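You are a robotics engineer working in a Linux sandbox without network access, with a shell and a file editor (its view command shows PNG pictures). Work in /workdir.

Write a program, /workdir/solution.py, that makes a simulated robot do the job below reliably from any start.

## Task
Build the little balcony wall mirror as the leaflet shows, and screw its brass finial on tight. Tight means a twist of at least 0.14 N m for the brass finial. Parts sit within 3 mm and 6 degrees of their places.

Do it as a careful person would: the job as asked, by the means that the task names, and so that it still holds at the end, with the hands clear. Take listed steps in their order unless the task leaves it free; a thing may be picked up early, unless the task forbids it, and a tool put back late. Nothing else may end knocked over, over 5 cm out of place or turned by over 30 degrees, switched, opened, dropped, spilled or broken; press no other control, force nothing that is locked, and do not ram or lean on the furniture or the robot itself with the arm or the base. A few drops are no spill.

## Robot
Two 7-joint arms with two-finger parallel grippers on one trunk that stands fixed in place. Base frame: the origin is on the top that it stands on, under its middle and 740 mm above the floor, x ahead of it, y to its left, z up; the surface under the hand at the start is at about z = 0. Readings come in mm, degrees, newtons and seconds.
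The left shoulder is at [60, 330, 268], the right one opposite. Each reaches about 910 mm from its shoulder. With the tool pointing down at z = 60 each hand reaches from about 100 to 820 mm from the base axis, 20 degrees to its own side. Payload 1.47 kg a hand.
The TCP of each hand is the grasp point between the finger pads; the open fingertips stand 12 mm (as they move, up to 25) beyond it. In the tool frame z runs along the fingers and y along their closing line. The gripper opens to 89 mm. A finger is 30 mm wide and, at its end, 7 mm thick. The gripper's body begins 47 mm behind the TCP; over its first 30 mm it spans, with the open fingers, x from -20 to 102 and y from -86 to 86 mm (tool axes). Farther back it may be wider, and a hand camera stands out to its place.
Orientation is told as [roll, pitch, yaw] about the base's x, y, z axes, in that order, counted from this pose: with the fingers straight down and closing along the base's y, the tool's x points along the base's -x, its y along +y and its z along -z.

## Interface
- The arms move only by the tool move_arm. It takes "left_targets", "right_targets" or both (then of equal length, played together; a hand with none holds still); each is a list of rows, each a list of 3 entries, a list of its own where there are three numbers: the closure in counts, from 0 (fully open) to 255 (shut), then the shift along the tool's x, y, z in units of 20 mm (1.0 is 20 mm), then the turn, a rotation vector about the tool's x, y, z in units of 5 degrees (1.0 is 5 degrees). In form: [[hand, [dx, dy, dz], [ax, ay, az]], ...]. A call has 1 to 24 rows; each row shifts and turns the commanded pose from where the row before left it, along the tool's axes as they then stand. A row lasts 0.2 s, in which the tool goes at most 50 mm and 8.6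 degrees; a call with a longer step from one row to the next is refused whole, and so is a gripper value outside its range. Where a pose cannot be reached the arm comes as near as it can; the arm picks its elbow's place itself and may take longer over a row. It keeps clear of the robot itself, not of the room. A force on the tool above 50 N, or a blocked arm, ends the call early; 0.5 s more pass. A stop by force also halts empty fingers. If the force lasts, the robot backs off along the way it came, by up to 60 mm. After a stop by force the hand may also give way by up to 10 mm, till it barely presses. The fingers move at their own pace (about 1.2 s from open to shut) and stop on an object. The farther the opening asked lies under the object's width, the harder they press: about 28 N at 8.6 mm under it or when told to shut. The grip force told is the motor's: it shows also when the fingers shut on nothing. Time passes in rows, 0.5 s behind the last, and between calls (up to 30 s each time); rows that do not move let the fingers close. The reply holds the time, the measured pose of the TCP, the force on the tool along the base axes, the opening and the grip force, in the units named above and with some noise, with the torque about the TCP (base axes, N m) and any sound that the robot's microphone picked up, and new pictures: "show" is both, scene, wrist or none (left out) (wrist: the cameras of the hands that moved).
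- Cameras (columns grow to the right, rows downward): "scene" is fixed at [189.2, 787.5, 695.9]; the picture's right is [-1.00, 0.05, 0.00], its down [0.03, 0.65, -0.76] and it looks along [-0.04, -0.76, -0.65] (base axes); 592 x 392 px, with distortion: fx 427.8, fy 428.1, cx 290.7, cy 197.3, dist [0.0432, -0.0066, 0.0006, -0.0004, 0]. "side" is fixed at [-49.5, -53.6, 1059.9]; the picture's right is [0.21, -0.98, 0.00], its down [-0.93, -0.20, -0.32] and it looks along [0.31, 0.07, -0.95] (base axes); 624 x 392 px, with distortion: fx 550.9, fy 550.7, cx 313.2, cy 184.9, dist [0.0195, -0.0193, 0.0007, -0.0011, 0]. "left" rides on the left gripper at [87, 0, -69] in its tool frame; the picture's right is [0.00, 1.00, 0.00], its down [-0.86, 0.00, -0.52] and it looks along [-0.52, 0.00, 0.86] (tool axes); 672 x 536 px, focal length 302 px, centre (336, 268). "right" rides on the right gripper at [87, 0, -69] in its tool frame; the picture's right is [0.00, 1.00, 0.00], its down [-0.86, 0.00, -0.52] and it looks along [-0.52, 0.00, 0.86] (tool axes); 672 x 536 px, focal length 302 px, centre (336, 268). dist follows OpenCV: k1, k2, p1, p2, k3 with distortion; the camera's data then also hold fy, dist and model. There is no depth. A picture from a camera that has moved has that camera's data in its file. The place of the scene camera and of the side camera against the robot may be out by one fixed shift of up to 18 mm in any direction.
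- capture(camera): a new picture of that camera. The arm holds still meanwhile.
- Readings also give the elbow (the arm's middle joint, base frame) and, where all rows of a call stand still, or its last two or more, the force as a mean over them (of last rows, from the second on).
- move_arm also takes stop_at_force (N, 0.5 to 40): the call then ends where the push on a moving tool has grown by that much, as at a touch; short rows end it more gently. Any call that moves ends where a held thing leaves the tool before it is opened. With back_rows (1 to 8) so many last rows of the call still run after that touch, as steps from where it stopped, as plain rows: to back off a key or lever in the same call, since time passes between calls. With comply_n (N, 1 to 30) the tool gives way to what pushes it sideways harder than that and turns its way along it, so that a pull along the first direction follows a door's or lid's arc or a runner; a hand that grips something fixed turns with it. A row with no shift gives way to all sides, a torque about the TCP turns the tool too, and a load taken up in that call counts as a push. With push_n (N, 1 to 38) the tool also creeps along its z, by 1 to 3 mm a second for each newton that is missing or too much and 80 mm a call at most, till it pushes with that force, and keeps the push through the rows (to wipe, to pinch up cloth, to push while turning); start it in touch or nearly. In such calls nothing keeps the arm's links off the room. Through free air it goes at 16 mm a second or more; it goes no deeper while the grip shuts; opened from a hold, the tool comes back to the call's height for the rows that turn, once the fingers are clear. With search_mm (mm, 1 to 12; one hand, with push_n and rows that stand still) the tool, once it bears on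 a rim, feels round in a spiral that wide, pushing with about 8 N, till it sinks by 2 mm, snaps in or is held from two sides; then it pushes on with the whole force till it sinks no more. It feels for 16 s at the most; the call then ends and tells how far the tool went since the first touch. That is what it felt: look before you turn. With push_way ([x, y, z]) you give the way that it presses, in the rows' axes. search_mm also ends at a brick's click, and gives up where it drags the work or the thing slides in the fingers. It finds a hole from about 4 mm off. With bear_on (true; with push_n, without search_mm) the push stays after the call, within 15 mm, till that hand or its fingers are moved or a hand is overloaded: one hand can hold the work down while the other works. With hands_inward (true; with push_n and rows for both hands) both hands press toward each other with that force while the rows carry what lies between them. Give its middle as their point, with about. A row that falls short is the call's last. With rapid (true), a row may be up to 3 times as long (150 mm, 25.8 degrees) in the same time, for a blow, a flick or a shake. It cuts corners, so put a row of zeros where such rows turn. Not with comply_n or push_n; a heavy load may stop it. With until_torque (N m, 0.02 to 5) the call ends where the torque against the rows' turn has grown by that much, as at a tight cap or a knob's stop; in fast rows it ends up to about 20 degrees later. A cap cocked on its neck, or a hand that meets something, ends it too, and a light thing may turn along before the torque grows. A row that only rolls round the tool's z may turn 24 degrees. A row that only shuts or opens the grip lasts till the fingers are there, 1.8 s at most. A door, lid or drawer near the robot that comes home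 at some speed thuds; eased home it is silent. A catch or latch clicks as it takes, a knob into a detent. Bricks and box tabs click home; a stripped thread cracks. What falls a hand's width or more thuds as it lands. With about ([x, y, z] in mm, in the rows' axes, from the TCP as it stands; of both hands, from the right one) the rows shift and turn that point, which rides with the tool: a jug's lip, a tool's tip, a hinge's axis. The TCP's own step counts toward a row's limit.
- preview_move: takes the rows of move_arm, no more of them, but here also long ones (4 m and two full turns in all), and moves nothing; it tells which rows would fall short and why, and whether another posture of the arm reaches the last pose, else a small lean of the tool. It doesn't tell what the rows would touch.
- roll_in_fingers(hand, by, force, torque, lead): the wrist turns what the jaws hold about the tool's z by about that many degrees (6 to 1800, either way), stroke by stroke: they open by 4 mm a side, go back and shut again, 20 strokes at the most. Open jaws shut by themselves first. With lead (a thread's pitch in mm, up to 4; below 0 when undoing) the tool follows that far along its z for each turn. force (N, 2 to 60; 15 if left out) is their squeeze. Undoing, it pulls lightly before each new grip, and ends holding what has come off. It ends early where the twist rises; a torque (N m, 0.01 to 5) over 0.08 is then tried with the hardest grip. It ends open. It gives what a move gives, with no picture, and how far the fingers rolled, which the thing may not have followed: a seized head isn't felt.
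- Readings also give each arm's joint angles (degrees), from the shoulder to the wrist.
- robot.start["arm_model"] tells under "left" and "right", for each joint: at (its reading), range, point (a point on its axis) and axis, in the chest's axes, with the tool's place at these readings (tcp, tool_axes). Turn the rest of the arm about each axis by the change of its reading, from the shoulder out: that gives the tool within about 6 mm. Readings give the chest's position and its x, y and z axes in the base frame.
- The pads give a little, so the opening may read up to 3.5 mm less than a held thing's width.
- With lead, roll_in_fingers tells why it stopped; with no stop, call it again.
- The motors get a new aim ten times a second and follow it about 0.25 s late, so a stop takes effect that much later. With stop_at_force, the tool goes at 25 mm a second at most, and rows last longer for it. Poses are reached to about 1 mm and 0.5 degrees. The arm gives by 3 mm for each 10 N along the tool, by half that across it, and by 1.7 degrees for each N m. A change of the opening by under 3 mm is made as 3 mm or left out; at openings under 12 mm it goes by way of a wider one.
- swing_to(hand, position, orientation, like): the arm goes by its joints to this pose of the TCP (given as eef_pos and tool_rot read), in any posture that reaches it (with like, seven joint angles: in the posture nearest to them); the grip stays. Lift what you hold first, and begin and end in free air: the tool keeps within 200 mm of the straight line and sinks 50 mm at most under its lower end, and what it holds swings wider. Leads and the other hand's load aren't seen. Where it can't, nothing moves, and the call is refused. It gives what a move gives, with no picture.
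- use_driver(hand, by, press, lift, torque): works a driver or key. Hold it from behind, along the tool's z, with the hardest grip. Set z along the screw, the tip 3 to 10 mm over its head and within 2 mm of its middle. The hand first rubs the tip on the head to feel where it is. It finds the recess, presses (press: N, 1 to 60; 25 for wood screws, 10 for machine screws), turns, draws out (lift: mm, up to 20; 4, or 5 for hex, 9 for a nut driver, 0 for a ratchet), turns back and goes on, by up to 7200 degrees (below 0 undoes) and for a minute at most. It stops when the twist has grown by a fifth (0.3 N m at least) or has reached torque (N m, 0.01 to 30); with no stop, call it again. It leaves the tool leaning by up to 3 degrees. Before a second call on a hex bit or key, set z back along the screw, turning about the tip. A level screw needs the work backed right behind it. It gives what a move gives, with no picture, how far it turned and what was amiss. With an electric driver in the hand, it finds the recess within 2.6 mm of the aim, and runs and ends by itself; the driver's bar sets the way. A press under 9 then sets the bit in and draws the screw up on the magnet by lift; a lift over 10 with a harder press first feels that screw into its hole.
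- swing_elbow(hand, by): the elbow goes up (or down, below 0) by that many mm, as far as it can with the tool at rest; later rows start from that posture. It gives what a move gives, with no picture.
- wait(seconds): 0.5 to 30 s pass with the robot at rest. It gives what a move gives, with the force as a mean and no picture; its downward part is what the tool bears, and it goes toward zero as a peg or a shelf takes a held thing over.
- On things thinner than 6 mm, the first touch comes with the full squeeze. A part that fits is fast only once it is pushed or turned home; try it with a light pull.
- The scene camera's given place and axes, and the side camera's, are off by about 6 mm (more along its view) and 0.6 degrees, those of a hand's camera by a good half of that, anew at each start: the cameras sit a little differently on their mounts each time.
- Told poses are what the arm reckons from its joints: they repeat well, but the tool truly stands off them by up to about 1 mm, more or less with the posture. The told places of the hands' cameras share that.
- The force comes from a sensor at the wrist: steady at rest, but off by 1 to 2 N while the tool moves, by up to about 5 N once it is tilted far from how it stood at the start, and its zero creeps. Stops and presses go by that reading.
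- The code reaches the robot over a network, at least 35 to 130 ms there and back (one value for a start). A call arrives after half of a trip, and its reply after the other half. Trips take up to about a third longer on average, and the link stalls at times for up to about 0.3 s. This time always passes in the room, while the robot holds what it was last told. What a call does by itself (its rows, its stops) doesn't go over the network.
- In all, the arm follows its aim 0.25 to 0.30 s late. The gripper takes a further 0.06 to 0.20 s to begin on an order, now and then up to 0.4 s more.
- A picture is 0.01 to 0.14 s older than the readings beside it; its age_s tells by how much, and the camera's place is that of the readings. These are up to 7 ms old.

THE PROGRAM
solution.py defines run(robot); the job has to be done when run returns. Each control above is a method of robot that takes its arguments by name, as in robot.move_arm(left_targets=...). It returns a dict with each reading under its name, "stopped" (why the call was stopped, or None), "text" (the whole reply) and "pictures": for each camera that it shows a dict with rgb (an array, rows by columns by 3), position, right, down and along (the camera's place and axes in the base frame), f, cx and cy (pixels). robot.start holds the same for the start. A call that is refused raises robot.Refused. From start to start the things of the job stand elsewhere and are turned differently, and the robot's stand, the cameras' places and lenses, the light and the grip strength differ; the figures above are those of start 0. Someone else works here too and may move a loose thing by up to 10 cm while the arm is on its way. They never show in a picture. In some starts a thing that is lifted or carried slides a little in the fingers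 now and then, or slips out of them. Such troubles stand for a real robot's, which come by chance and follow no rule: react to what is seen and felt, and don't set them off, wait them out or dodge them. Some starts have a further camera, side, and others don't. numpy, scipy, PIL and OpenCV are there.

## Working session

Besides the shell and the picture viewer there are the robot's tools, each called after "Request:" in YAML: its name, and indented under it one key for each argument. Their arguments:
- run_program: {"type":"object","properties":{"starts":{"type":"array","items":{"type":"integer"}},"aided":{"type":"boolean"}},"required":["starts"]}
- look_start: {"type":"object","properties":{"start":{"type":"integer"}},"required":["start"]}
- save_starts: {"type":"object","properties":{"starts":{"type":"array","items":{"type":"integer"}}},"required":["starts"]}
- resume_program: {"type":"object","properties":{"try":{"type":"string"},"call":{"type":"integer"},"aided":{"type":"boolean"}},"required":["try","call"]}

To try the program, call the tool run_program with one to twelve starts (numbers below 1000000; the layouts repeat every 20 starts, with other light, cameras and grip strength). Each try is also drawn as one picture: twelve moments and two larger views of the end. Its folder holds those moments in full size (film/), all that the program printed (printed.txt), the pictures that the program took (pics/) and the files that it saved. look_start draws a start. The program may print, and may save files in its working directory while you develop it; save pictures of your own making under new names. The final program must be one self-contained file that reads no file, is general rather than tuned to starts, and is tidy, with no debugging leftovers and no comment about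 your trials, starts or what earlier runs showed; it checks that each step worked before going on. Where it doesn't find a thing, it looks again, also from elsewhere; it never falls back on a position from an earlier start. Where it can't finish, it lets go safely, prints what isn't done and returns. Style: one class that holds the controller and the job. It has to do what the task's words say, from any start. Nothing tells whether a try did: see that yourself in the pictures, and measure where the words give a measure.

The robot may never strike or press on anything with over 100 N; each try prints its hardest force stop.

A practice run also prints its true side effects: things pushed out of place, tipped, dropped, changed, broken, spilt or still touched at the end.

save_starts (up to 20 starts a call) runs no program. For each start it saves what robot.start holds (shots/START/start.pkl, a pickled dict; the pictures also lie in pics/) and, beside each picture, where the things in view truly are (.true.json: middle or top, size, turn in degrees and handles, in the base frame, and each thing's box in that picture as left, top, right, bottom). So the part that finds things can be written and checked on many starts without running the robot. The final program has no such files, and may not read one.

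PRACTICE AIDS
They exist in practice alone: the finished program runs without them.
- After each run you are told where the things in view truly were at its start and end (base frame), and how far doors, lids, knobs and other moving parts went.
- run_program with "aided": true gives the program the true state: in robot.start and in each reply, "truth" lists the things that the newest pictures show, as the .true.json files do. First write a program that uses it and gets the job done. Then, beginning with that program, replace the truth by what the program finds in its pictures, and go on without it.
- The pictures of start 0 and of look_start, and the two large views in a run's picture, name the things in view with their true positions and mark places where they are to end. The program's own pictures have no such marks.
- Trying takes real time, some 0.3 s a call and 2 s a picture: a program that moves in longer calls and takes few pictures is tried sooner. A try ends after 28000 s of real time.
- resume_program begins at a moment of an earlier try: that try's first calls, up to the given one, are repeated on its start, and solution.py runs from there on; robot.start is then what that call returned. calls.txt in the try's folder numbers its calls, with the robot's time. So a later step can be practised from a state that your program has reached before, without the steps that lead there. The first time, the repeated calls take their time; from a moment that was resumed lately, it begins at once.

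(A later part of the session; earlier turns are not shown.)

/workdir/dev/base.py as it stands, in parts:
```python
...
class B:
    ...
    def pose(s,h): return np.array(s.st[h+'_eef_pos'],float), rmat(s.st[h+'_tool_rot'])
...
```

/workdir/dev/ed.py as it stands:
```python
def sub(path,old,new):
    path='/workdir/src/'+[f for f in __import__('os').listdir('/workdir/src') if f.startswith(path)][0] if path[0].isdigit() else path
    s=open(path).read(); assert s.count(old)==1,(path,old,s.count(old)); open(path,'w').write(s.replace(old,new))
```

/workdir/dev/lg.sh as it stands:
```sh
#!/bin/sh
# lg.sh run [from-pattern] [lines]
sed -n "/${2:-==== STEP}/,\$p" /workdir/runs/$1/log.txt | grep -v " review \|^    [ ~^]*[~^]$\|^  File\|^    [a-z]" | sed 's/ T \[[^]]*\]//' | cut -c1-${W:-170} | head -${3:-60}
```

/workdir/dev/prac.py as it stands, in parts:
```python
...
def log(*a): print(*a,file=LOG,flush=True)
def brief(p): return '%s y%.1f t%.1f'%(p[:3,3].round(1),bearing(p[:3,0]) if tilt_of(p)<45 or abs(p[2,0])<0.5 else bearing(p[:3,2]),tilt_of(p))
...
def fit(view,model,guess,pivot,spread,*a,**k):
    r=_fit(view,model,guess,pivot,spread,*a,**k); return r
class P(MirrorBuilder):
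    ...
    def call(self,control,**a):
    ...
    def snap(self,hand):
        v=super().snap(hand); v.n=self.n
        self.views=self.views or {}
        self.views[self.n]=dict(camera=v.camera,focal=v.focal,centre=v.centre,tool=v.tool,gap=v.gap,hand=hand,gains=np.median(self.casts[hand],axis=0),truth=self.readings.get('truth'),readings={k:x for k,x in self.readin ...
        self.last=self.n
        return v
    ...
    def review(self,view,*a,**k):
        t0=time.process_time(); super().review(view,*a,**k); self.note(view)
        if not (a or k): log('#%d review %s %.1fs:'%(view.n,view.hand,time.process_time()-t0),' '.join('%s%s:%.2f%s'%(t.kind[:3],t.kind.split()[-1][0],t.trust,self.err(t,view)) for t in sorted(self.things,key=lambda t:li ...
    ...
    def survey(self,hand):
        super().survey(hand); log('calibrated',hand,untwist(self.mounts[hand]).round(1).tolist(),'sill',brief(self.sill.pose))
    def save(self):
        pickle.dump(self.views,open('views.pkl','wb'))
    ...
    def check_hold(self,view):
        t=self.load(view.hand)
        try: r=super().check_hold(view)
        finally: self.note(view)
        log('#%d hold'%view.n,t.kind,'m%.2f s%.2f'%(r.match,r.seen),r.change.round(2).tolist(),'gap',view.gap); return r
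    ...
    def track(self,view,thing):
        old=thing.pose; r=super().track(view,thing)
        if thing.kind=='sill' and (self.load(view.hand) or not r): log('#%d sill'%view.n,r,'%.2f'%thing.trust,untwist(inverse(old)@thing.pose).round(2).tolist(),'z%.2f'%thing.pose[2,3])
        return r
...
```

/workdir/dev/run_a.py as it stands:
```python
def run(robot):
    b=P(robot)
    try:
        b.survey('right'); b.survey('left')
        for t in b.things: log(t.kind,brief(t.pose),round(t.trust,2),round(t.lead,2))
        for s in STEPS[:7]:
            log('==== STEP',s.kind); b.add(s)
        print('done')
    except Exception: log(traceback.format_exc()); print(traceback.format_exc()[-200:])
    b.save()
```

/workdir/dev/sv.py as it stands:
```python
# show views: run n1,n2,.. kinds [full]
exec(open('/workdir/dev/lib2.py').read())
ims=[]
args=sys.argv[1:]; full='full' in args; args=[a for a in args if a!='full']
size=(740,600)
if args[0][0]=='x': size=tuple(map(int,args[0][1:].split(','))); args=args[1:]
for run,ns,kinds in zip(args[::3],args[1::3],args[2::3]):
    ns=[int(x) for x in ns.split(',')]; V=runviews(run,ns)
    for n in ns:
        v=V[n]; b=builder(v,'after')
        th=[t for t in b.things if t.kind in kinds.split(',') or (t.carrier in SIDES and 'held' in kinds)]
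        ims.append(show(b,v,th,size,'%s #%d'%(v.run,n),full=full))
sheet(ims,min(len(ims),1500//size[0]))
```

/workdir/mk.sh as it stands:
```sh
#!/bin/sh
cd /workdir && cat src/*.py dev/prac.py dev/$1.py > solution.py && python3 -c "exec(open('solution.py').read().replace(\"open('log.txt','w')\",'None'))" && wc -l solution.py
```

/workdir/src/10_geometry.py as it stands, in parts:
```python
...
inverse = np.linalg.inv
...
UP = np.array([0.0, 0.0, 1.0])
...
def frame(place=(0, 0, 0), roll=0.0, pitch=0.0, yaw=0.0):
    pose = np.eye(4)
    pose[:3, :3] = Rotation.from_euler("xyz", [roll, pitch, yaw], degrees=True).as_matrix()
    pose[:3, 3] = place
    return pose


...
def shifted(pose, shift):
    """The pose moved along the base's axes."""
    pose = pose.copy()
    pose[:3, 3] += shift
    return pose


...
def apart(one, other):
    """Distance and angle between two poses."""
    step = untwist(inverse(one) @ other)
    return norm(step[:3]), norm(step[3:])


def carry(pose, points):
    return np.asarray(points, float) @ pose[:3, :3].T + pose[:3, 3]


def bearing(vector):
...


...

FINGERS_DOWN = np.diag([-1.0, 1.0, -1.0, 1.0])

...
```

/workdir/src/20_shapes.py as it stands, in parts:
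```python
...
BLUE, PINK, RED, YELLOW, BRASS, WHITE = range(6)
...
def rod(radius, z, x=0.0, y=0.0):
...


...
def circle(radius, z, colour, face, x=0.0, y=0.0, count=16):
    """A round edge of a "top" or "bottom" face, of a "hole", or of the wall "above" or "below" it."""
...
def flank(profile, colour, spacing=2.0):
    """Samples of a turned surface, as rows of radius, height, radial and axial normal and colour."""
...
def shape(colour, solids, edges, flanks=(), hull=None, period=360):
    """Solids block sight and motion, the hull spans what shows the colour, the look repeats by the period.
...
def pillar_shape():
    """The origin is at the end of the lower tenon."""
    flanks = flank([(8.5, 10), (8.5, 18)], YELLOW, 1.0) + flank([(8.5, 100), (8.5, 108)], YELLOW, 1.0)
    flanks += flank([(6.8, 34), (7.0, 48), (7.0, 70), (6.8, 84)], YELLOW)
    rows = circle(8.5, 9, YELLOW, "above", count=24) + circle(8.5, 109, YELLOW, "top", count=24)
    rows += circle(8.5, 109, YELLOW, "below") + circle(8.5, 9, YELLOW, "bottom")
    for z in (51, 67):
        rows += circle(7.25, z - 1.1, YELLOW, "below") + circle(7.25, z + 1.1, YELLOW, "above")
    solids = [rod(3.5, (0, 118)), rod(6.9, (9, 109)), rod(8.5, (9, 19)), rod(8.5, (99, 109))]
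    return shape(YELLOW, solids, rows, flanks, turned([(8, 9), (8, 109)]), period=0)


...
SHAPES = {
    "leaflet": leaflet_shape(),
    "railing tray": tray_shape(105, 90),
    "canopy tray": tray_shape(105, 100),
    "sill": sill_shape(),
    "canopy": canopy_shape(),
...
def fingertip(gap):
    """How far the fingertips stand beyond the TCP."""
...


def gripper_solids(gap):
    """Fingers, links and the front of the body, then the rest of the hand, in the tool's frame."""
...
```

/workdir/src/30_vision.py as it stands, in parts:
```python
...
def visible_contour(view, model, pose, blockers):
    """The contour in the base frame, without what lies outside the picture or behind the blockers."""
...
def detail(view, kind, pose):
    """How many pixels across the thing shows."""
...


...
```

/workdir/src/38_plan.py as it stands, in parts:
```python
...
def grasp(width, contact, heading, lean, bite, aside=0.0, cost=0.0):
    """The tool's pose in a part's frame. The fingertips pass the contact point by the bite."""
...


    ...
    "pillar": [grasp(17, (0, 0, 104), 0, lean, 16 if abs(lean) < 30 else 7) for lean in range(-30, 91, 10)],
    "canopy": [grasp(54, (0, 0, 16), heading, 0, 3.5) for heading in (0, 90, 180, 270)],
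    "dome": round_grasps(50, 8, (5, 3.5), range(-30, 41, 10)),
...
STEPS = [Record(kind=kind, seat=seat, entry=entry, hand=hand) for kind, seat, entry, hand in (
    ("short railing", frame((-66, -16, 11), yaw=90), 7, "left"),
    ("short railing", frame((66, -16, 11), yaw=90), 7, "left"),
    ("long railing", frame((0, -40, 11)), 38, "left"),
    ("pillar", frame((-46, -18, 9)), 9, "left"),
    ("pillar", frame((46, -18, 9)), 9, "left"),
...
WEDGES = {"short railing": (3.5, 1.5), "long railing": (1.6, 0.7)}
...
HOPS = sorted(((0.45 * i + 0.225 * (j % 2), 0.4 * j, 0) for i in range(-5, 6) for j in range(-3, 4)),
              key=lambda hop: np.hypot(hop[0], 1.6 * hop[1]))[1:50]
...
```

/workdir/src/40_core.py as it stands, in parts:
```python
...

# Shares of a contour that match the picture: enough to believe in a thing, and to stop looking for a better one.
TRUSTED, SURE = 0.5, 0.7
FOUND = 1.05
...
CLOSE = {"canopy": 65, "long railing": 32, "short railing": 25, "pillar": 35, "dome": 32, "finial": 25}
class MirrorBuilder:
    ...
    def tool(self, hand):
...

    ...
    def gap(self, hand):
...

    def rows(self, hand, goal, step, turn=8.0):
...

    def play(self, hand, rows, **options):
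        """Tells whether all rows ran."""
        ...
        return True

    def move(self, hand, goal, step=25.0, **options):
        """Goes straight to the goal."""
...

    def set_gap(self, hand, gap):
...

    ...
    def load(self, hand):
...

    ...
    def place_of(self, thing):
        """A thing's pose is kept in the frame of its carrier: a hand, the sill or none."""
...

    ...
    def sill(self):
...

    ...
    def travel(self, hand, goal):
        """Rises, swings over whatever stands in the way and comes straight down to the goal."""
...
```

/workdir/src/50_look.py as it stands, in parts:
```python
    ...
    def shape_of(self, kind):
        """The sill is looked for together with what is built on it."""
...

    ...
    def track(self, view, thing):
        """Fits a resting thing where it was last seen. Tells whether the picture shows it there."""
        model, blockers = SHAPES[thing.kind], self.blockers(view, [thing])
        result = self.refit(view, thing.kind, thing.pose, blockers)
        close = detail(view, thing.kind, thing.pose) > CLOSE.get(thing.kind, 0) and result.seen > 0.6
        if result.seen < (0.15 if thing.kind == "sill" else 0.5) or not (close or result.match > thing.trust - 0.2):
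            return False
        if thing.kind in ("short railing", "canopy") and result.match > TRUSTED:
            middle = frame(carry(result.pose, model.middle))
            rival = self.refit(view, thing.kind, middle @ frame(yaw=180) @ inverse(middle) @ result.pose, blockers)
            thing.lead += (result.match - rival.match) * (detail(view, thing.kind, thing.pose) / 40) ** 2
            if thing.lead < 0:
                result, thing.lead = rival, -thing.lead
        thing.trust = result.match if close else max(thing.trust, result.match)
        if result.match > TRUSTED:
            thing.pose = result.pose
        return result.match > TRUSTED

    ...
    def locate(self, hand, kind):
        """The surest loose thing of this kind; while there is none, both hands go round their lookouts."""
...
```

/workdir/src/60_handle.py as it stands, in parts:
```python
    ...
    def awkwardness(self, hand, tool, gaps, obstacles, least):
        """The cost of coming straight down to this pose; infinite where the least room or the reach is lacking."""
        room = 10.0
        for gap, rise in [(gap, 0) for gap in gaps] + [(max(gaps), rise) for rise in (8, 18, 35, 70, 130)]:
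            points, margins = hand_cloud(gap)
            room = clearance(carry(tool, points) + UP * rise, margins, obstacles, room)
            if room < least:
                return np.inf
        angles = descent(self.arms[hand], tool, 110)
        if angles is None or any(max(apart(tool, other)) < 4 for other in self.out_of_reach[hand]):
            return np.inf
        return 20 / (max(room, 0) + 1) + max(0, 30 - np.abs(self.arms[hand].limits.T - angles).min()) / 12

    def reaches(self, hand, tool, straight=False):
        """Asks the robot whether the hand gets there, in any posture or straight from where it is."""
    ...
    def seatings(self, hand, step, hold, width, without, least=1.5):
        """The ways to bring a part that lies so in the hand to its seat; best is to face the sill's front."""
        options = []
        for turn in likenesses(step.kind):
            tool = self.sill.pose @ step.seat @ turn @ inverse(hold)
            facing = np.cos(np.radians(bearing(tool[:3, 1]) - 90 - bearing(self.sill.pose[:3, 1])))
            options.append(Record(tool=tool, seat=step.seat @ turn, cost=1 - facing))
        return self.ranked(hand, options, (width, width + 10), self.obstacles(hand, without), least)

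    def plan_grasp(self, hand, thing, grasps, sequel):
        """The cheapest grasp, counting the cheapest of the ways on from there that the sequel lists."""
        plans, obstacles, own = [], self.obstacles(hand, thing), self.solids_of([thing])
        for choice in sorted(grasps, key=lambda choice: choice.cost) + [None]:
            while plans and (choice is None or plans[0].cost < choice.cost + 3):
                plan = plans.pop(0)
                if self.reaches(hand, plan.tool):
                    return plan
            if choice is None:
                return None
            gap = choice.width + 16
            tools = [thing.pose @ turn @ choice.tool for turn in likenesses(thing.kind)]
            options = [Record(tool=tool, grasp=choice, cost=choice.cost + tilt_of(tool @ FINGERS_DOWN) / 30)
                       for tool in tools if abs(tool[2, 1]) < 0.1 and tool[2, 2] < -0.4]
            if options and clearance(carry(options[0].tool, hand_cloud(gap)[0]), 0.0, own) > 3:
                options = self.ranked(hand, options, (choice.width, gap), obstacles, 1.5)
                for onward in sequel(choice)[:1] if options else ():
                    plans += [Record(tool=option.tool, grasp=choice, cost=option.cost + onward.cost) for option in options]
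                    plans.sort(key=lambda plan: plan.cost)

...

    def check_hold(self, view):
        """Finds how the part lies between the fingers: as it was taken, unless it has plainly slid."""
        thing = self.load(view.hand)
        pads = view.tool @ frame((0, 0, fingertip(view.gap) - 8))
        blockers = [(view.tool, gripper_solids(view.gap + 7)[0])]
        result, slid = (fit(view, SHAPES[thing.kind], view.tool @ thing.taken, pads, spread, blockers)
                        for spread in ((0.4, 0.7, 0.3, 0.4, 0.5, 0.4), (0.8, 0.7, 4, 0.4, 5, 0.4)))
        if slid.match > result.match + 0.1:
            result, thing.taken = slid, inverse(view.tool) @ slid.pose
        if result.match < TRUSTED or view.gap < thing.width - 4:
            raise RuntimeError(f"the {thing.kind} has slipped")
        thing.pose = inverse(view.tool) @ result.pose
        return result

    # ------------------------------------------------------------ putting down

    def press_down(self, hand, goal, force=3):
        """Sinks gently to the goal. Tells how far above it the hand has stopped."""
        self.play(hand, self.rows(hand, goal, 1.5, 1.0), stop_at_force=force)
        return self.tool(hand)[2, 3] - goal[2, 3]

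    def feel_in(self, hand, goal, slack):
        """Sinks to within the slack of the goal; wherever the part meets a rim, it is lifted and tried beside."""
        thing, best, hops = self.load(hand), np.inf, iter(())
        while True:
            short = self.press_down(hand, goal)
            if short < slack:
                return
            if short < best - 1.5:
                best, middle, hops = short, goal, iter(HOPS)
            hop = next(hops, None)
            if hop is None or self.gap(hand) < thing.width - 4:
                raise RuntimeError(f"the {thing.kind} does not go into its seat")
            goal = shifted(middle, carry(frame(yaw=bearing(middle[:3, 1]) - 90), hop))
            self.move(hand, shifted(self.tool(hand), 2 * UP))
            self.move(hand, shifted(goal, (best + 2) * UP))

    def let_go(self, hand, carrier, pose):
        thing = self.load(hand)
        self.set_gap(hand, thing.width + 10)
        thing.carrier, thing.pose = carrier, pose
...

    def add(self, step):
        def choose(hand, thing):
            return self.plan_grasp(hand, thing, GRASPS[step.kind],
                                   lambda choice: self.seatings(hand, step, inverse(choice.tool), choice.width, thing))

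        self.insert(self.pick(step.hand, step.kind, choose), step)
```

```bash
cd /workdir; sed -i 's/\\|sill True//' dev/lg.sh; for s in 0 6; do grep SEAT runs/017_start$s/log.txt | head -3; W=130 dev/lg.sh 017_start$s "STEP pillar" 50; done
```

```text
#66 SEAT short railing m1.00 s0.90 [0.2, 0.1, -0.2, 0.1, 0.1, -0.2, 0.4]
#98 SEAT short railing m1.00 s0.90 [0.0, 0.0, -0.5, 0.0, -0.0, 0.2, 0.4]
#141 SEAT long railing m0.97 s0.85 [0.1, -0.3, -0.3, 0.0, -0.1, 0.1, 0.2]
==== STEP pillar
plan left pillar [213.3 375.1   7.4] y-6.0 t0.1 9.4s 1 previews cost 5.9 tool [213.2 375.1 120.4] hd -156 lean 0 local [  0.   0. 
#149 sill False 0.88 [-0.0, 0.0, 0.0, 0.0, 0.0, -0.0] z0.16
#156 hold pillar m0.69 s1.00 [-0.36, 0.27, -0.09, 0.01, 0.06, -0.0, -0.29] gap 16.7
#159 hold pillar m0.66 s1.00 [-0.32, 0.07, -0.15, -0.02, 0.17, -0.0, 0.13] gap 16.7
#159 sill True 0.78 [0.47, 0.79, -0.4, 0.08, 0.07, -0.27] z-0.24
#162 hold pillar m0.55 s1.00 [-0.39, 0.02, -0.16, 0.2, -0.09, -0.0, -0.18] gap 16.7
#162 sill True 0.70 [0.06, -0.18, 0.21, 0.24, 0.07, 0.0] z-0.03
PRESS pillar short 2.6 at [330.4, -37.5, 121.1] F [-0.1, 0.0, 0.7] #165
#169 SEAT pillar m0.50 s0.94 [-0.6, 0.1, 0.7, 0.1, 0.9, 0.0, 0.0]
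==== STEP pillar
plan left pillar [210.9 293.6   6.3] y-18.0 t0.2 9.3s 1 previews cost 5.9 tool [211.3 293.5 119.3] hd 42 lean 0 local [  0.   0. 1
plan left pillar [211.  294.1   6.5] y-18.0 t0.1 10.0s 1 previews cost 6.9 tool [212.2 293.7 119.3] hd -198 lean -10 local [ -1.6 
#179 sill False 0.82 [0.0, 0.0, 0.0, 0.0, 0.0, 0.0] z-0.74
#182 sill False 0.82 [0.0, 0.0, 0.0, 0.0, 0.0, 0.0] z-0.74
#189 hold pillar m0.76 s1.00 [-0.36, -0.01, -0.08, 0.14, -0.1, -0.03, -0.3] gap 16.7
#192 hold pillar m0.75 s1.00 [-0.26, -0.3, -0.14, -0.02, 0.05, -0.0, 0.18] gap 16.7
#192 sill True 0.76 [1.19, -1.31, 0.59, 0.01, -0.13, 0.38] z-0.15
#195 hold pillar m0.77 s1.00 [-0.24, -0.22, -0.14, -0.07, -0.08, 0.01, 0.12] gap 16.7
#195 sill True 0.71 [0.21, -0.39, 0.33, -0.05, -0.04, 0.03] z0.18
PRESS pillar short 2.0 at [297.3, 48.6, 120.9] F [-0.3, 0.1, 0.7] #198
#202 SEAT pillar m0.64 s0.98 [0.2, 0.5, 1.6, -1.0, 0.5, 0.0, 0.1]
==== STEP canopy
plan right canopy [ 363.2 -262.6    5.1] y-90.6 t0.4 0.3s 1 previews cost 5.5 tool [ 363.2 -262.8   39.5] hd 89 lean -0 local [ 0.
#210 sill False 0.75 [0.0, 0.0, -0.0, 0.0, 0.0, 0.0] z0.32
#217 hold canopy m0.97 s0.86 [-0.21, -0.0, 0.02, -0.18, -0.13, -0.16, -0.11] gap 54.1
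#220 hold canopy m0.96 s0.86 [-0.15, -0.01, 0.0, -0.16, -0.05, -0.16, -0.09] gap 54.1
#220 sill False 0.75 [0.0, 0.0, -0.0, 0.0, 0.0, 0.0] z0.32
#223 hold canopy m0.96 s0.86 [-0.17, -0.03, 0.0, -0.23, -0.07, -0.17, -0.09] gap 54.1
#223 sill False 0.75 [0.0, 0.0, -0.0, 0.0, 0.0, 0.0] z0.32
PRESS canopy short 60.5 at [294.9, -2.0, 210.7] F [-0.2, 0.7, 0.0] #226
PRESS canopy short 48.5 at [295.5, -0.6, 198.7] F [0.1, 0.6, 0.0] #229
PRESS canopy short 2.6 at [294.7, -0.9, 152.8] F [0.1, 1.0, -0.3] #233
#237 SEAT canopy m0.86 s0.93 [-0.1, 0.1, 0.2, 0.3, -0.3, 0.0, -0.0]
==== STEP dome
plan right dome [ 245.5 -236.3    3.3] y-15.0 t0.2 20.8s 1 previews cost 9.7 tool [ 245.4 -236.3   30.4] hd -0 lean -0 local [ 0. 
#241 sill False 0.87 [-0.0, 0.0, 0.0, 0.0, -0.0, -0.0] z-0.02
plan right dome [ 247.2 -237.     4.3] y-15.0 t0.2 27.5s 1 previews cost 8.9 tool [ 247.1 -237.1   31.4] hd -180 lean 0 local [ 0.
#245 sill False 0.87 [-0.0, 0.0, 0.0, 0.0, -0.0, -0.0] z-0.02
#248 sill False 0.87 [-0.0, 0.0, 0.0, 0.0, -0.0, -0.0] z-0.02
#255 hold dome m0.52 s1.00 [-0.32, -0.11, 0.12, -0.04, 0.35, 0.0, -0.19] gap 49.3
#258 hold dome m0.60 s1.00 [-0.38, -0.16, 0.09, 0.03, 0.18, 0.0, -0.15] gap 49.3
#258 sill True 0.74 [-0.43, -1.87, -0.44, -0.87, 0.18, 0.13] z-0.48
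#261 hold dome m0.68 s1.00 [-0.37, -0.18, 0.07, 0.12, 0.2, 0.0, -0.15] gap 49.3
#261 sill True 0.78 [0.21, -0.45, 0.41, -0.05, -0.01, 0.03] z-0.07
PRESS dome short 35.9 at [296.4, -0.9, 200.0] F [-0.4, 0.4, -0.5] #264
PRESS dome short 36.8 at [296.7, -0.1, 200.9] F [-0.7, -0.1, 0.4] #267
PRESS dome short 2.0 at [295.7, -1.3, 166.1] F [-0.3, 0.0, 0.3] #271
#275 SEAT dome m0.79 s0.86 [0.0, -0.2, -0.6, -0.5, 0.8, -0.0, -0.1]
#66 SEAT short railing m0.99 s0.90 [-0.2, 0.3, -0.1, -0.3, 0.2, -0.3, 0.3]
#98 SEAT short railing m0.97 s0.90 [-0.2, 0.1, 0.3, 0.0, 0.2, 0.3, 0.4]
#134 SEAT long railing m0.98 s0.88 [0.2, 0.1, -0.4, 0.2, -0.6, 0.1, -0.0]
==== STEP pillar
plan left pillar [211.3 476.9   7.4] y-15.0 t0.2 10.7s 1 previews cost 6.0 tool [211.2 477.1 120.4] hd 45 lean 0 local [  0.   0. 
#139 sill False 0.86 [0.0, 0.0, -0.0, 0.0, -0.0, -0.0] z-0.03
#142 sill False 0.86 [0.0, 0.0, -0.0, 0.0, -0.0, -0.0] z-0.03
#149 hold pillar m0.80 s1.00 [-0.24, -1.15, 0.03, -0.7, 0.29, 0.01, -0.35] gap 16.7
#152 hold pillar m0.67 s1.00 [-0.19, -0.61, -0.05, -0.11, 0.45, 0.0, 0.1] gap 16.7
#152 sill True 0.86 [0.56, -0.04, -0.41, -0.17, 0.02, -0.05] z-0.44
#155 hold pillar m0.60 s1.00 [-0.19, -0.59, -0.03, -0.41, 0.31, 0.01, -0.09] gap 16.7
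#155 sill True 0.78 [-0.22, 0.38, 0.36, 0.08, 0.05, 0.07] z-0.08
PRESS pillar short 2.6 at [271.7, 86.3, 122.0] F [0.3, 0.3, 0.3] #158
#162 SEAT pillar m0.48 s1.00 [0.1, -0.4, 1.4, -1.0, 0.2, -0.0, 0.2]
==== STEP pillar
plan left pillar [211.7 396.9   6.5] y9.0 t0.1 11.1s 1 previews cost 6.4 tool [211.5 396.8 119.5] hd -141 lean 0 local [  0.   0. 
#176 hold pillar m0.79 s1.00 [-0.64, 0.52, -0.2, 0.13, 0.22, -0.01, -0.25] gap 16.7
#181 hold pillar m0.66 s1.00 [-0.54, 0.67, -0.27, 0.15, 0.34, -0.01, 0.16] gap 16.7
#181 sill True 0.77 [0.98, 0.45, -1.35, -0.71, -0.05, 0.12] z-0.27
#184 hold pillar m0.53 s1.00 [-0.54, 0.24, -0.3, -0.16, 0.2, -0.01, 0.09] gap 16.7
#184 sill True 0.75 [0.08, -0.07, -0.06, -0.02, -0.17, -0.17] z-0.33
PRESS pillar short 2.7 at [187.9, 49.7, 122.0] F [0.5, 0.1, 0.4] #187
#191 SEAT pillar m0.43 s0.94 [-0.1, -0.2, 0.3, -0.4, -0.5, 0.0, -0.0]
==== STEP canopy
plan right canopy [ 305.5 -150.8    4.9] y-89.8 t0.3 0.3s 1 previews cost 5.3 tool [ 305.6 -151.    39.4] hd 0 lean 0 local [ 0.  
#197 sill False 0.71 [0.0, 0.0, 0.0, -0.0, 0.0, -0.0] z0.16
#200 sill False 0.71 [0.0, 0.0, 0.0, -0.0, 0.0, -0.0] z0.16
#207 hold canopy m0.98 s0.91 [-0.36, 0.19, -0.17, -0.08, -0.05, 0.04, -0.08] gap 54.0
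#211 hold canopy m0.97 s0.91 [-0.33, 0.25, -0.1, -0.05, -0.05, 0.02, 0.01] gap 54.0
#211 sill True 0.74 [1.43, 0.1, -0.05, 0.2, -0.11, 0.06] z0.11
#214 hold canopy m0.98 s0.91 [-0.35, 0.22, -0.11, -0.06, -0.04, 0.04, -0.0] gap 54.0
#214 sill True 0.79 [-0.34, -0.07, -0.12, -0.32, -0.34, -0.09] z-0.01
PRESS canopy short 3.9 at [236.7, 51.6, 153.9] F [-0.3, -0.6, 0.1] #218
#222 SEAT canopy m0.92 s0.82 [0.1, -0.3, -0.5, 0.2, 0.1, 0.2, 0.2]
==== STEP dome
plan right dome [ 202.9 -104.7    5.7] y-6.0 t0.1 42.5s 1 previews cost 8.3 tool [ 202.9 -104.7   32.8] hd -201 lean -0 local [ 0.
#229 sill False 0.86 [0.0, -0.0, 0.0, -0.0, -0.0, 0.0] z-0.16
Traceback (most recent call last):
RuntimeError: the dome has slipped
```

```bash
cd /workdir; python3 dev/sv.py x370,500 017_start6 162,191 pillar 017_start6 236 held 017_start0 258 held; cp pics/a.png pics/b.png;  python3 dev/sv.py x740,560 017_start0 220,261 sill full; cat > dev/st.py <<'E'
import cv2,numpy as np
a=cv2.imread('/workdir/pics/b.png');b=cv2.imread('/workdir/pics/a.png');w=max(a.shape[1],b.shape[1])
cv2.imwrite('/workdir/pics/a.png',np.vstack([np.pad(x,((0,0),(0,w-x.shape[1]),(0,0))) for x in (a,b)]))
E
python3 dev/st.py
```

```text
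(no output)
```

View /workdir/pics/a.png

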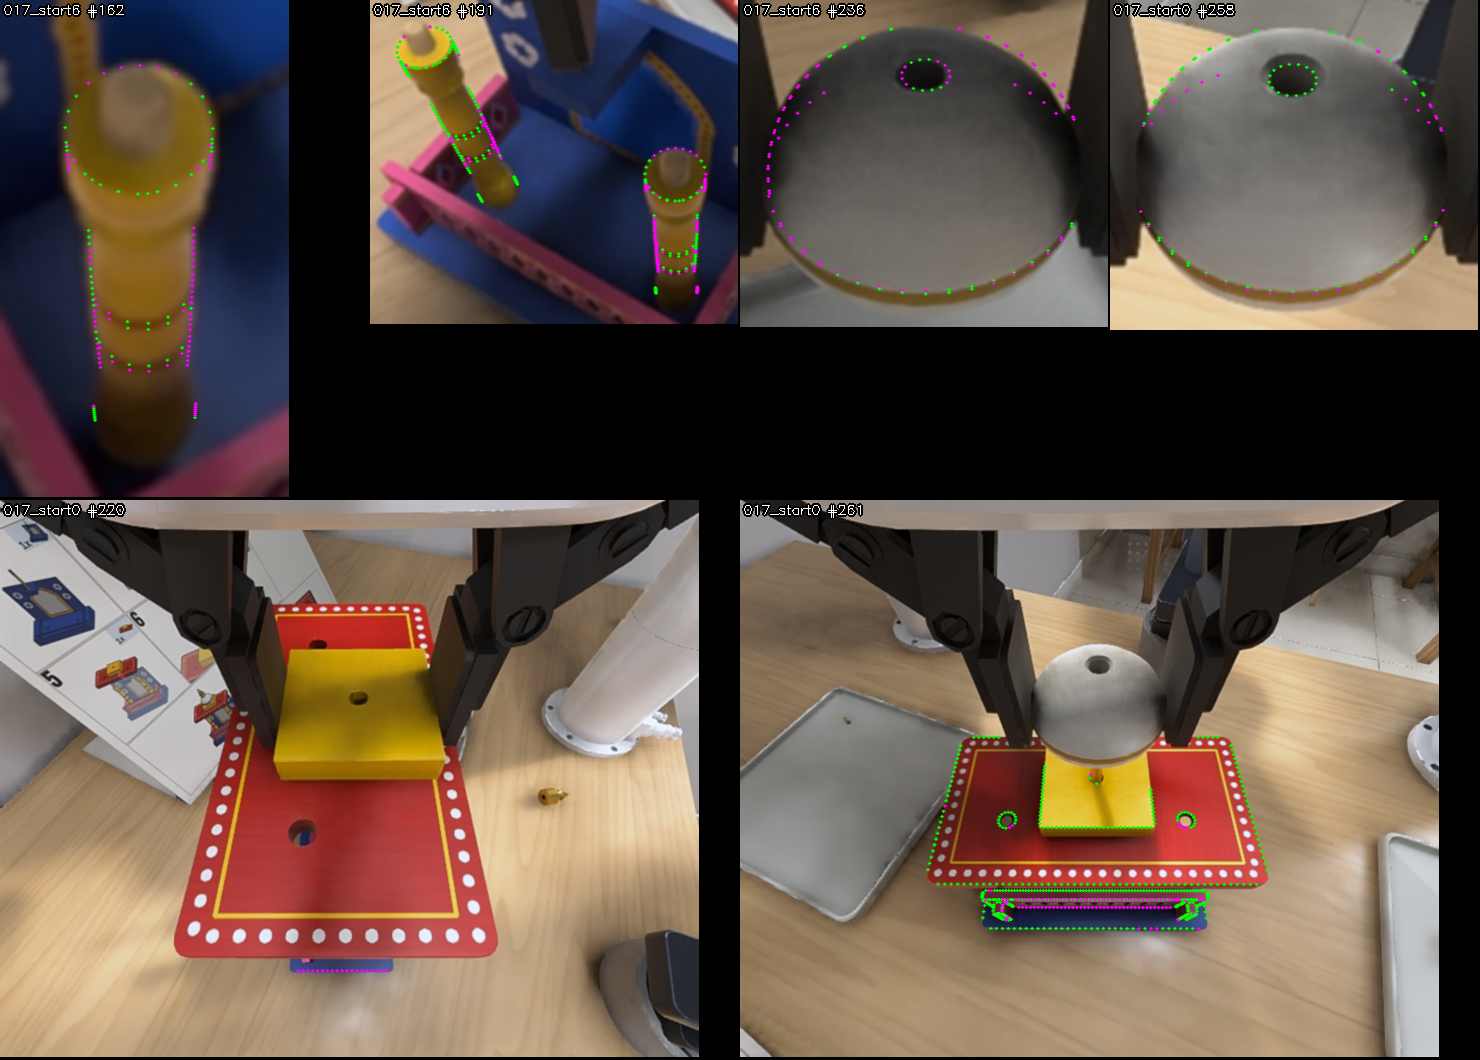

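```bash
cd /workdir; python3 - <<'E'
exec(open('dev/ed.py').read())
sub('20','flank([(6.8, 34), (7.0, 48), (7.0, 70), (6.8, 84)], YELLOW)','flank([(6.8, 34), (6.8, 84)], YELLOW, 4.0)')
sub('20','circle(7.25, z - 1.1, YELLOW, "below") + circle(7.25, z + 1.1, YELLOW, "above")','circle(7.0, z - 1.1, YELLOW, "below") + circle(7.0, z + 1.1, YELLOW, "above")')
sub('20','rod(6.9, (9, 109))','rod(6.7, (9, 109))')
sub('38','grasp(54, (0, 0, 16), heading, 0, 3.5) for heading in (0, 90, 180, 270)]','grasp(54, (0, 0, 16), heading, 0, 3.5, cost=cost) for heading, cost in ((90, 0), (270, 1), (0, 3), (180, 3))]')
sub('50','close = detail(view, thing.kind, thing.pose) > CLOSE.get(thing.kind, 0) and result.seen > 0.6','close = detail(view, thing.kind, thing.pose) > CLOSE.get(thing.kind, 0) and result.seen > 0.6')
sub('60','return 20 / (max(room, 0) + 1) +','return 20 / (max(room, 0) + 1) - 1.8 +')
sub('60','plans[0].cost < choice.cost + 3','plans[0].cost < choice.cost + 4')
s=open('src/60_handle.py').read()
a=s.index('    def check_hold(self, view):'); b=s.index('    def add(self, step):')
s=s[:a]+'''    def check_hold(self, view):
        """Finds how the part lies between the fingers: as it was taken, unless it has plainly slid."""
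        thing = self.load(view.hand)
        if view.gap < thing.width - 4:
            raise RuntimeError(f"the {thing.kind} has slipped out")
        pads = view.tool @ frame((0, 0, fingertip(view.gap) - 8))
        blockers = [(view.tool, gripper_solids(view.gap + 7)[0])]
        result, slid = (fit(view, SHAPES[thing.kind], view.tool @ thing.taken, pads, spread, blockers)
                        for spread in ((0.4, 0.7, 0.3, 0.4, 0.5, 0.4), (0.8, 0.7, 4, 0.4, 5, 0.4)))
        if slid.match > result.match + 0.1:
            result, thing.taken = slid, inverse(view.tool) @ slid.pose
        if result.match < GLIMPSED:
            raise RuntimeError(f"the {thing.kind} has slipped")
        thing.pose = inverse(view.tool) @ result.pose
        return result

    # ------------------------------------------------------------ putting down

    def press_down(self, hand, goal, force=3):
        """Sinks gently to the goal. Tells how far above it the hand has stopped."""
        self.play(hand, self.rows(hand, goal, 1.5, 1.0), stop_at_force=force)
        return self.tool(hand)[2, 3] - goal[2, 3]

    def feel_in(self, hand, goal, slack):
        """Sinks to within the slack of the goal; wherever the part meets a rim, it is lifted and tried beside."""
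        thing, best, hops = self.load(hand), np.inf, iter(())
        while True:
            short = self.press_down(hand, goal)
            if short < slack:
                return short
            if short < best - 1.5:
                best, middle, hops = short, goal, iter(HOPS)
            hop = next(hops, None)
            if hop is None or self.gap(hand) < thing.width - 4:
                raise RuntimeError(f"the {thing.kind} does not go into its seat")
            goal = shifted(middle, carry(frame(yaw=heading_of(middle)), hop))
            self.move(hand, shifted(self.tool(hand), 2 * UP))
            self.move(hand, shifted(goal, (best + 2) * UP))

    def let_go(self, hand, carrier, pose):
        thing = self.load(hand)
        self.set_gap(hand, thing.width + 10)
        thing.carrier, thing.pose = carrier, pose
        self.move(hand, shifted(self.tool(hand), UP * 25), 8.0)
        self.move(hand, shifted(self.tool(hand), UP * 60))

    def line_up(self, hand, step):
        """Brings the part over its seat. Gives the seat, turned as the part is."""
        thing = self.load(hand)
        for _ in range(5):
            self.locate(hand, "sill")
            plans = self.seatings(hand, step, thing.pose, thing.width, thing, -1.5)
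            plan = next((plan for plan in plans if self.reaches(hand, plan.tool)), None)
            if plan is None:
                raise RuntimeError(f"the {hand} hand finds no way to the seat of the {step.kind}")
            ahead = carry(frame(yaw=heading_of(plan.tool)), (80 * (step.kind == "canopy"), 0, 0))
            self.travel(hand, shifted(plan.tool, ahead + UP * (step.entry + 70)))
            for rise in (8, 5):
                view = self.snap(hand)
                self.check_hold(view)
                in_view = visible_contour(view, self.shape_of("sill"), self.sill.pose, self.blockers(view, [self.sill]))[1]
                if not self.track(view, self.sill) and (rise == 8 or in_view > 0.3):
                    self.sill.trust = 0.0
                    self.review(view, [("sill",)])
                    break
                goal = self.sill.pose @ plan.seat @ inverse(thing.pose)
                if max(apart(goal, plan.tool)) > 10 or not self.reaches(hand, goal, True):
                    break
                self.move(hand, shifted(goal, UP * (step.entry + rise)), 5.0, stop_at_force=6)
            else:
                return plan.seat
        raise RuntimeError("the sill is not where it seems to be")

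    def wedge_in(self, hand, step, goal):
        """Dips a railing's corner into the slot and slides it to the slot's end. Gives the goal from there."""
        hold, (slope, back) = self.load(hand).pose, WEDGES[step.kind]
        end = np.sign(inverse(hold)[0, 3]) if SHAPES[step.kind].period == 180 else -1
        corner = hold @ frame((end * SHAPES[step.kind].hull[:, 0].max(), 0, 0))
        tilt = corner @ frame(pitch=end * slope) @ inverse(corner)
        along = end * (goal @ hold)[:3, 0]
        dipped = shifted(goal @ tilt, 3.5 * UP - back * along)
        self.move(hand, shifted(dipped, UP * (step.entry + 1.5)))
        self.feel_in(hand, dipped, 1.5)
        self.play(hand, self.rows(hand, shifted(self.tool(hand), (back + 0.6) * along), 1.5), stop_at_force=2.5)
        return shifted(goal, (1, 1, 0) * (self.tool(hand) @ inverse(tilt) - goal)[:3, 3])

    def insert(self, hand, step):
        seat, thing = self.line_up(hand, step), self.load(hand)
        goal = self.sill.pose @ seat @ inverse(thing.pose)
        if step.kind in WEDGES:
            goal = self.wedge_in(hand, step, goal)
        if self.feel_in(hand, shifted(goal, -5 * UP), 7.5) < 0.7:
            raise RuntimeError(f"the {step.kind} meets no seat")
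        self.let_go(hand, "sill", seat)
        self.check_seat(hand, thing)

    def check_seat(self, hand, thing):
        view = self.snap(hand)
        self.track(view, self.sill)
        seat = self.place_of(thing)
        middle = frame(carry(seat, SHAPES[thing.kind].middle))
        result = fit(view, SHAPES[thing.kind], seat, middle, (1, 1, 2, 1, 1, 1), self.blockers(view, [thing]))
        return result, apart(seat, result.pose)

'''+s[b:]
s=s.replace('bearing(tool[:3, 1]) - 90 - bearing(self.sill.pose[:3, 1])','heading_of(tool) - bearing(self.sill.pose[:3, 1])')
open('src/60_handle.py','w').write(s)
sub('10','''FINGERS_DOWN = np''','''def heading_of(tool):
    return bearing(tool[:3, 1]) - 90


FINGERS_DOWN = np''')
sub('40','''# Shares of a contour that match the picture: enough to believe in a thing, and to stop looking for a better one.
TRUSTED, SURE = 0.5, 0.7''','''# Shares of a contour that match the picture: enough to confirm a thing that is known to be there,
# to believe in a thing, and to stop looking for a better one.
GLIMPSED, TRUSTED, SURE = 0.3, 0.5, 0.7''')
sub('dev/prac.py','''    def save(self):''','''    def stash(self,name):
        pickle.dump({k:getattr(self,k) for k in ('things','mounts','casts','closures','upset','out_of_reach','arms','n')},open('state_%s.pkl'%name,'wb')); log('STASH',name,'call',self.n)
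    def restore(self,run,name):
        self.__dict__.update(pickle.load(open('/workdir/runs/%s/state_%s.pkl'%(run,name),'rb'))); self.call('wait',seconds=0.5)
    def save(self):''')
sub('dev/prac.py',"if thing.kind=='sill' and (self.load(view.hand) or not r):","if thing.kind=='sill' and self.load(view.hand):")
open('dev/run_a.py','w').write('''def run(robot):
    b=P(robot)
    try:
        b.survey('right'); b.survey('left')
        for t in b.things: log(t.kind,brief(t.pose),round(t.trust,2),round(t.lead,2))
        for i,s in enumerate(STEPS[:7]):
            b.stash(i); log('==== STEP',s.kind); b.add(s)
        b.stash(7); print('done')
    except Exception: log(traceback.format_exc()); print(traceback.format_exc()[-100:])
    b.save()
''')
E
./mk.sh run_a; head -12 runs/017_start0/calls.txt | cut -c1-150; tail -2 runs/017_start0/calls.txt | cut -c1-150
```

```text
1406 solution.py
1 3.2 s swing_to
2 4.0 s move_arm
3 5.8 s swing_to
4 5.8 s capture
5 11.4 s swing_to
6 11.4 s capture
7 15.0 s swing_to
8 15.9 s move_arm
9 16.0 s capture
10 17.2 s move_arm
11 19.4 s swing_to
12 20.3 s move_arm
274 424.2 s move_arm
275 424.3 s capture
```

Request:
run_program:
  starts: [5,4]
  aided: true

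```text
start 5: the program ran to its end; ended at 411 s after 305 calls; force stops 0; side effects: none; picture: runs/018_start5/film.png
truly, at the start (base frame, mm): mirror wall sill middle [267.0, 106.0, 88.0], turned -175.0 degrees; short railing middle [270.0, 367.0, 24.0], turned -85.0 degrees; short railing middle [278.0, 271.0, 24.0], turned -85.0 degrees; long railing middle [334.0, 324.0, 24.0], turned -85.0 degrees; turned pillar middle [218.0, 355.0, 66.0], turned -85.0 degrees; turned pillar middle [224.0, 275.0, 66.0], turned -85.0 degrees; red canopy middle [349.0, -250.0, 16.0], turned -90.0 degrees; white dome middle [117.0, -194.0, 14.0], turned -102.0 degrees; brass finial middle [248.0, -305.0, 21.0], turned -90.0 degrees; railing tray middle [279.0, 320.0, 8.0], turned -85.0 degrees; balcony mirror leaflet middle [592.0, -225.0, 133.0], turned -96.0 degrees; canopy tray middle [310.0, -250.0, 7.0], turned -90.0 degrees
truly, at the end (base frame, mm): mirror wall sill middle [269.0, 106.0, 88.0], turned -175.0 degrees; short railing middle [203.0, 106.0, 30.0], turned -86.0 degrees; short railing middle [335.0, 117.0, 30.0], turned -85.0 degrees; long railing middle [267.0, 135.0, 30.0], turned 5.0 degrees; turned pillar middle [314.0, 117.0, 68.0], turned -51.0 degrees; turned pillar middle [222.0, 110.0, 68.0], turned 32.0 degrees; red canopy middle [270.0, 102.0, 129.0], turned -175.0 degrees; white dome middle [270.0, 95.0, 154.0], turned -55.0 degrees; brass finial middle [248.0, -305.0, 21.0], turned -90.0 degrees; railing tray middle [279.0, 320.0, 8.0], turned -85.0 degrees; canopy tray middle [310.0, -250.0, 7.0], turned -90.0 degrees
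done

start 4: the program ran to its end; ended at 410 s after 272 calls; force stops 0; side effects: none; picture: runs/018_start4/film.png
truly, at the start (base frame, mm): mirror wall sill middle [235.0, 5.0, 88.0], turned -115.0 degrees; short railing middle [310.0, 324.0, 24.0], turned -91.0 degrees; short railing middle [308.0, 228.0, 24.0], turned -91.0 degrees; long railing middle [369.0, 275.0, 24.0], turned -91.0 degrees; turned pillar middle [256.0, 317.0, 66.0], turned -91.0 degrees; turned pillar middle [255.0, 237.0, 66.0], turned -91.0 degrees; red canopy middle [298.0, -227.0, 16.0], turned 7.0 degrees; white dome middle [140.0, -251.0, 14.0], turned -164.0 degrees; brass finial middle [248.0, -305.0, 21.0], turned -90.0 degrees; railing tray middle [314.0, 276.0, 8.0], turned -91.0 degrees; balcony mirror leaflet middle [590.0, -204.0, 133.0], turned -98.0 degrees; canopy tray middle [310.0, -250.0, 7.0], turned -90.0 degrees
truly, at the end (base frame, mm): mirror wall sill middle [233.0, 6.0, 88.0], turned -115.0 degrees; short railing middle [201.0, -52.0, 30.0], turned -24.0 degrees; short railing middle [257.0, 68.0, 30.0], turned -24.0 degrees; long railing middle [207.0, 18.0, 30.0], turned -115.0 degrees; turned pillar middle [246.0, 50.0, 68.0], turned 173.0 degrees; turned pillar middle [207.0, -33.0, 68.0], turned -55.0 degrees; red canopy middle [237.0, 4.0, 129.0], turned -115.0 degrees; white dome middle [243.0, 1.0, 154.0], turned -69.0 degrees; brass finial middle [248.0, -305.0, 21.0], turned -90.0 degrees; canopy tray middle [309.0, -250.0, 7.0], turned -90.0 degrees; railing tray middle [314.0, 276.0, 8.0], turned -91.0 degrees; balcony mirror leaflet middle [590.0, -204.0, 133.0], turned -98.0 degrees
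done
```

```bash
cd /workdir; for s in 5 4; do W=120 dev/lg.sh 018_start$s "==== STEP" 200 | grep -v "STASH [0-6]\| hold \| sill True"; done
```

```text
==== STEP short railing
plan left short railing [277.7 272.1   5.1] y-85.4 t0.2 2.8s 1 previews cost 6.8 tool [275.4 301.   50.4] hd -85 lean -1
PRESS short railing short 0.9 at [330.1, 147.9, 61.3] F [0.1, 0.4, -0.2] #59
PRESS short railing short 8.9 at [329.7, 150.2, 60.5] F [0.0, 0.3, -0.1] #61
PRESS short railing short 11.3 at [330.2, 148.6, 62.9] F [-0.3, 0.3, -0.3] #64
PRESS short railing short 10.4 at [330.0, 147.3, 62.0] F [0.1, 0.3, -0.3] #67
PRESS short railing short 10.1 at [329.5, 148.0, 61.7] F [-0.2, 0.2, 0.1] #70
PRESS short railing short 10.1 at [330.0, 147.9, 61.7] F [-0.2, 0.0, 0.1] #73
PRESS short railing short 10.1 at [330.4, 146.9, 61.7] F [-0.1, 0.1, 0.4] #76
PRESS short railing short 10.0 at [330.5, 148.1, 61.6] F [-0.1, 0.1, 0.2] #79
PRESS short railing short 10.0 at [330.8, 148.2, 61.6] F [-0.1, 0.2, 0.0] #82
PRESS short railing short 10.0 at [330.2, 146.7, 61.6] F [0.3, 0.3, -0.2] #85
PRESS short railing short 9.8 at [329.9, 149.0, 61.4] F [0.4, 0.3, 0.1] #88
PRESS short railing short 9.5 at [330.2, 149.0, 61.1] F [0.0, 0.2, 0.4] #91
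PRESS short railing short 9.4 at [330.3, 146.9, 61.0] F [0.2, 0.5, 0.2] #94
PRESS short railing short 9.5 at [330.5, 147.0, 61.1] F [0.5, 0.7, 0.3] #97
PRESS short railing short 8.9 at [329.5, 148.0, 60.5] F [0.3, 0.3, 0.0] #100
PRESS short railing short 9.1 at [330.5, 147.4, 60.7] F [0.5, 0.2, -0.1] #103
PRESS short railing short 8.6 at [329.8, 149.5, 60.2] F [0.6, 0.6, 0.2] #106
PRESS short railing short 9.4 at [330.4, 148.0, 61.0] F [0.2, 0.4, 0.2] #109
PRESS short railing short 9.0 at [330.0, 146.8, 60.6] F [0.3, 0.4, 0.5] #112
PRESS short railing short 9.3 at [330.5, 146.2, 60.9] F [0.4, 0.0, 0.0] #115
PRESS short railing short 6.7 at [329.8, 149.1, 58.3] F [0.2, 0.2, 0.6] #118
#122 SEAT short railing m1.00 s0.90 [-0.1, 0.2, -0.1, -0.1, 0.2, -0.0, 0.4]
==== STEP short railing
plan left short railing [270.1 368.4   5.9] y-85.4 t0.1 3.1s 1 previews cost 6.0 tool [268.3 390.1  51.3] hd -85 lean -1
PRESS short railing short -0.1 at [199.9, 127.3, 60.2] F [0.2, 0.2, -0.2] #148
PRESS short railing short 5.2 at [199.7, 128.0, 56.2] F [0.1, 0.1, -0.2] #150
#154 SEAT short railing m1.00 s0.90 [-0.1, 0.1, -0.2, 0.3, 0.1, 0.4, 0.4]
==== STEP long railing
plan left long railing [335.  323.5   4.7] y94.9 t0.1 2.3s 1 previews cost 5.8 tool [337.9 289.   50.2] hd -265 lean -10
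PRESS long railing short 2.7 at [301.8, 138.2, 64.1] F [-0.5, 0.3, 0.4] #181
PRESS long railing short 2.7 at [301.6, 138.3, 64.1] F [-0.2, 0.5, -0.3] #184
PRESS long railing short 0.2 at [300.8, 138.0, 61.6] F [0.1, -0.2, -0.1] #187
PRESS long railing short 4.9 at [301.9, 137.7, 56.6] F [-0.3, 0.2, 0.2] #189
#193 SEAT long railing m0.99 s0.84 [0.0, 0.1, -0.4, 0.3, -0.2, 0.0, 0.4]
==== STEP pillar
plan left pillar [217.4 354.7   7.4] y0.0 t0.1 1.1s 1 previews cost 2.5 tool [217.3 354.6 120.4] hd -150 lean 0 local [ 
PRESS pillar short 4.6 at [314.9, 116.9, 121.9] F [0.0, 0.5, 0.4] #217
#221 SEAT pillar m0.68 s1.00 [-0.2, -0.4, 1.8, -1.1, 0.8, -0.0, 0.4]
==== STEP pillar
plan left pillar [225.  274.7   7.2] y-5.0 t0.2 1.1s 1 previews cost 3.5 tool [224.9 275.  120.2] hd -155 lean -0 local 
PRESS pillar short 4.6 at [223.2, 108.5, 121.2] F [-0.1, 0.5, 0.4] #244
#248 SEAT pillar m0.69 s1.00 [-0.0, 0.1, 1.4, -0.5, -0.7, -0.0, 0.3]
==== STEP canopy
plan right canopy [ 355.3 -249.1    5.3] y-89.9 t0.5 0.1s 1 previews cost 2.2 tool [ 355.3 -249.4   39.7] hd 0 lean 0 lo
PRESS canopy short 4.9 at [270.4, 95.1, 152.8] F [0.1, 0.1, 0.8] #273
#277 SEAT canopy m0.76 s0.85 [0.0, 0.9, -0.7, -1.3, -0.1, -0.2, 0.8]
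==== STEP dome
plan right dome [ 116.5 -198.4   -0.5] y-13.0 t0.1 16.3s 1 previews cost 13.5 tool [ 114.5 -200.5   28.9] hd -133 lean -
PRESS dome short 5.3 at [270.3, 91.7, 169.1] F [-0.5, 0.0, 1.8] #301
#305 SEAT dome m0.85 s0.86 [-0.2, 0.3, 0.5, 1.6, 0.1, 0.0, 0.1]
STASH 7 call 305
==== STEP short railing
plan left short railing [307.5 228.9   4.8] y-90.7 t0.2 2.6s 1 previews cost 7.1 tool [307.8 257.9  50. ] hd -91 lean -1
PRESS short railing short 3.1 at [231.2, 79.9, 63.6] F [-0.1, -0.5, 1.3] #60
PRESS short railing short 0.2 at [230.1, 79.7, 60.7] F [0.6, 0.3, 0.3] #63
PRESS short railing short 5.1 at [230.0, 80.4, 56.7] F [0.6, -0.4, 1.0] #65
#69 SEAT short railing m0.97 s0.90 [0.1, -0.1, -0.5, 0.2, 0.3, -0.6, 0.1]
==== STEP short railing
plan left short railing [309.5 323.8   4.6] y-90.6 t0.0 1.2s 1 previews cost 5.6 tool [309.7 348.5  50.1] hd 89 lean 10 
PRESS short railing short 1.5 at [177.7, -41.1, 61.6] F [0.1, 0.3, 0.3] #95
PRESS short railing short -0.6 at [178.2, -42.2, 59.5] F [0.7, -0.1, 0.6] #98
PRESS short railing short 4.5 at [177.6, -41.4, 55.5] F [1.3, 0.1, 1.0] #100
#104 SEAT short railing m0.97 s1.00 [-0.3, 0.2, -0.6, -0.1, -0.2, 0.0, -0.1]
==== STEP long railing
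plan left long railing [368.9 275.6   4.7] y89.5 t0.1 2.5s 1 previews cost 4.7 tool [368.5 240.9  50.2] hd 89 lean -10 l
PRESS long railing short 3.1 at [192.7, -13.7, 63.4] F [0.3, 0.1, 0.2] #132
PRESS long railing short 3.1 at [193.3, -14.9, 63.4] F [0.7, 0.7, 1.3] #135
PRESS long railing short 0.6 at [193.1, -13.5, 60.9] F [0.1, -1.2, -0.1] #138
PRESS long railing short 5.4 at [192.2, -14.0, 56.0] F [0.4, 0.5, 0.5] #140
#144 SEAT long railing m1.00 s0.86 [-0.2, -0.1, -0.4, 0.1, 0.2, -0.0, 0.0]
==== STEP pillar
plan left pillar [256.4 316.5   6.8] y-3.0 t0.1 1.2s 1 previews cost 3.0 tool [256.2 316.3 119.8] hd -3 lean -0 local [ 
PRESS pillar short 4.6 at [246.3, 50.2, 121.9] F [0.9, -0.2, 0.6] #171
#175 SEAT pillar m0.61 s0.93 [-0.1, -0.1, -0.3, -0.1, 0.1, -0.0, -0.2]
==== STEP pillar
plan left pillar [255.9 236.9   6.8] y0.0 t0.1 1.1s 1 previews cost 2.0 tool [255.8 236.9 119.8] hd -30 lean -0 local [ 
PRESS pillar short 4.9 at [207.4, -33.4, 121.7] F [0.1, -0.3, 0.3] #200
#204 SEAT pillar m0.83 s0.92 [0.2, 0.4, 0.8, 0.2, -0.5, 0.0, 0.2]
==== STEP canopy
plan right canopy [ 298.  -219.7    4. ] y7.7 t0.4 0.1s 1 previews cost 2.4 tool [ 298.  -220.    38.4] hd -262 lean -0 
PRESS canopy short 5.0 at [243.0, 0.7, 152.3] F [0.1, 0.3, -0.2] #230
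#234 SEAT canopy m0.93 s0.81 [0.1, -0.1, -0.4, 0.5, 0.5, -0.1, 0.3]
==== STEP dome
plan right dome [ 138.5 -251.2   -1. ] y-15.0 t0.1 8.2s 1 previews cost 14.5 tool [ 137.1 -253.7   28.4] hd -120 lean -2
PRESS dome short 38.6 at [247.1, -1.3, 202.2] F [1.2, 0.0, 0.1] #261
PRESS dome short 39.3 at [246.9, -1.3, 202.9] F [0.6, -0.1, -0.1] #264
PRESS dome short 4.6 at [248.1, -1.0, 168.2] F [-0.1, -0.1, 0.1] #268
#272 SEAT dome m0.79 s0.85 [0.5, -0.0, -0.0, 0.5, 0.5, -0.0, -0.1]
STASH 7 call 272
```

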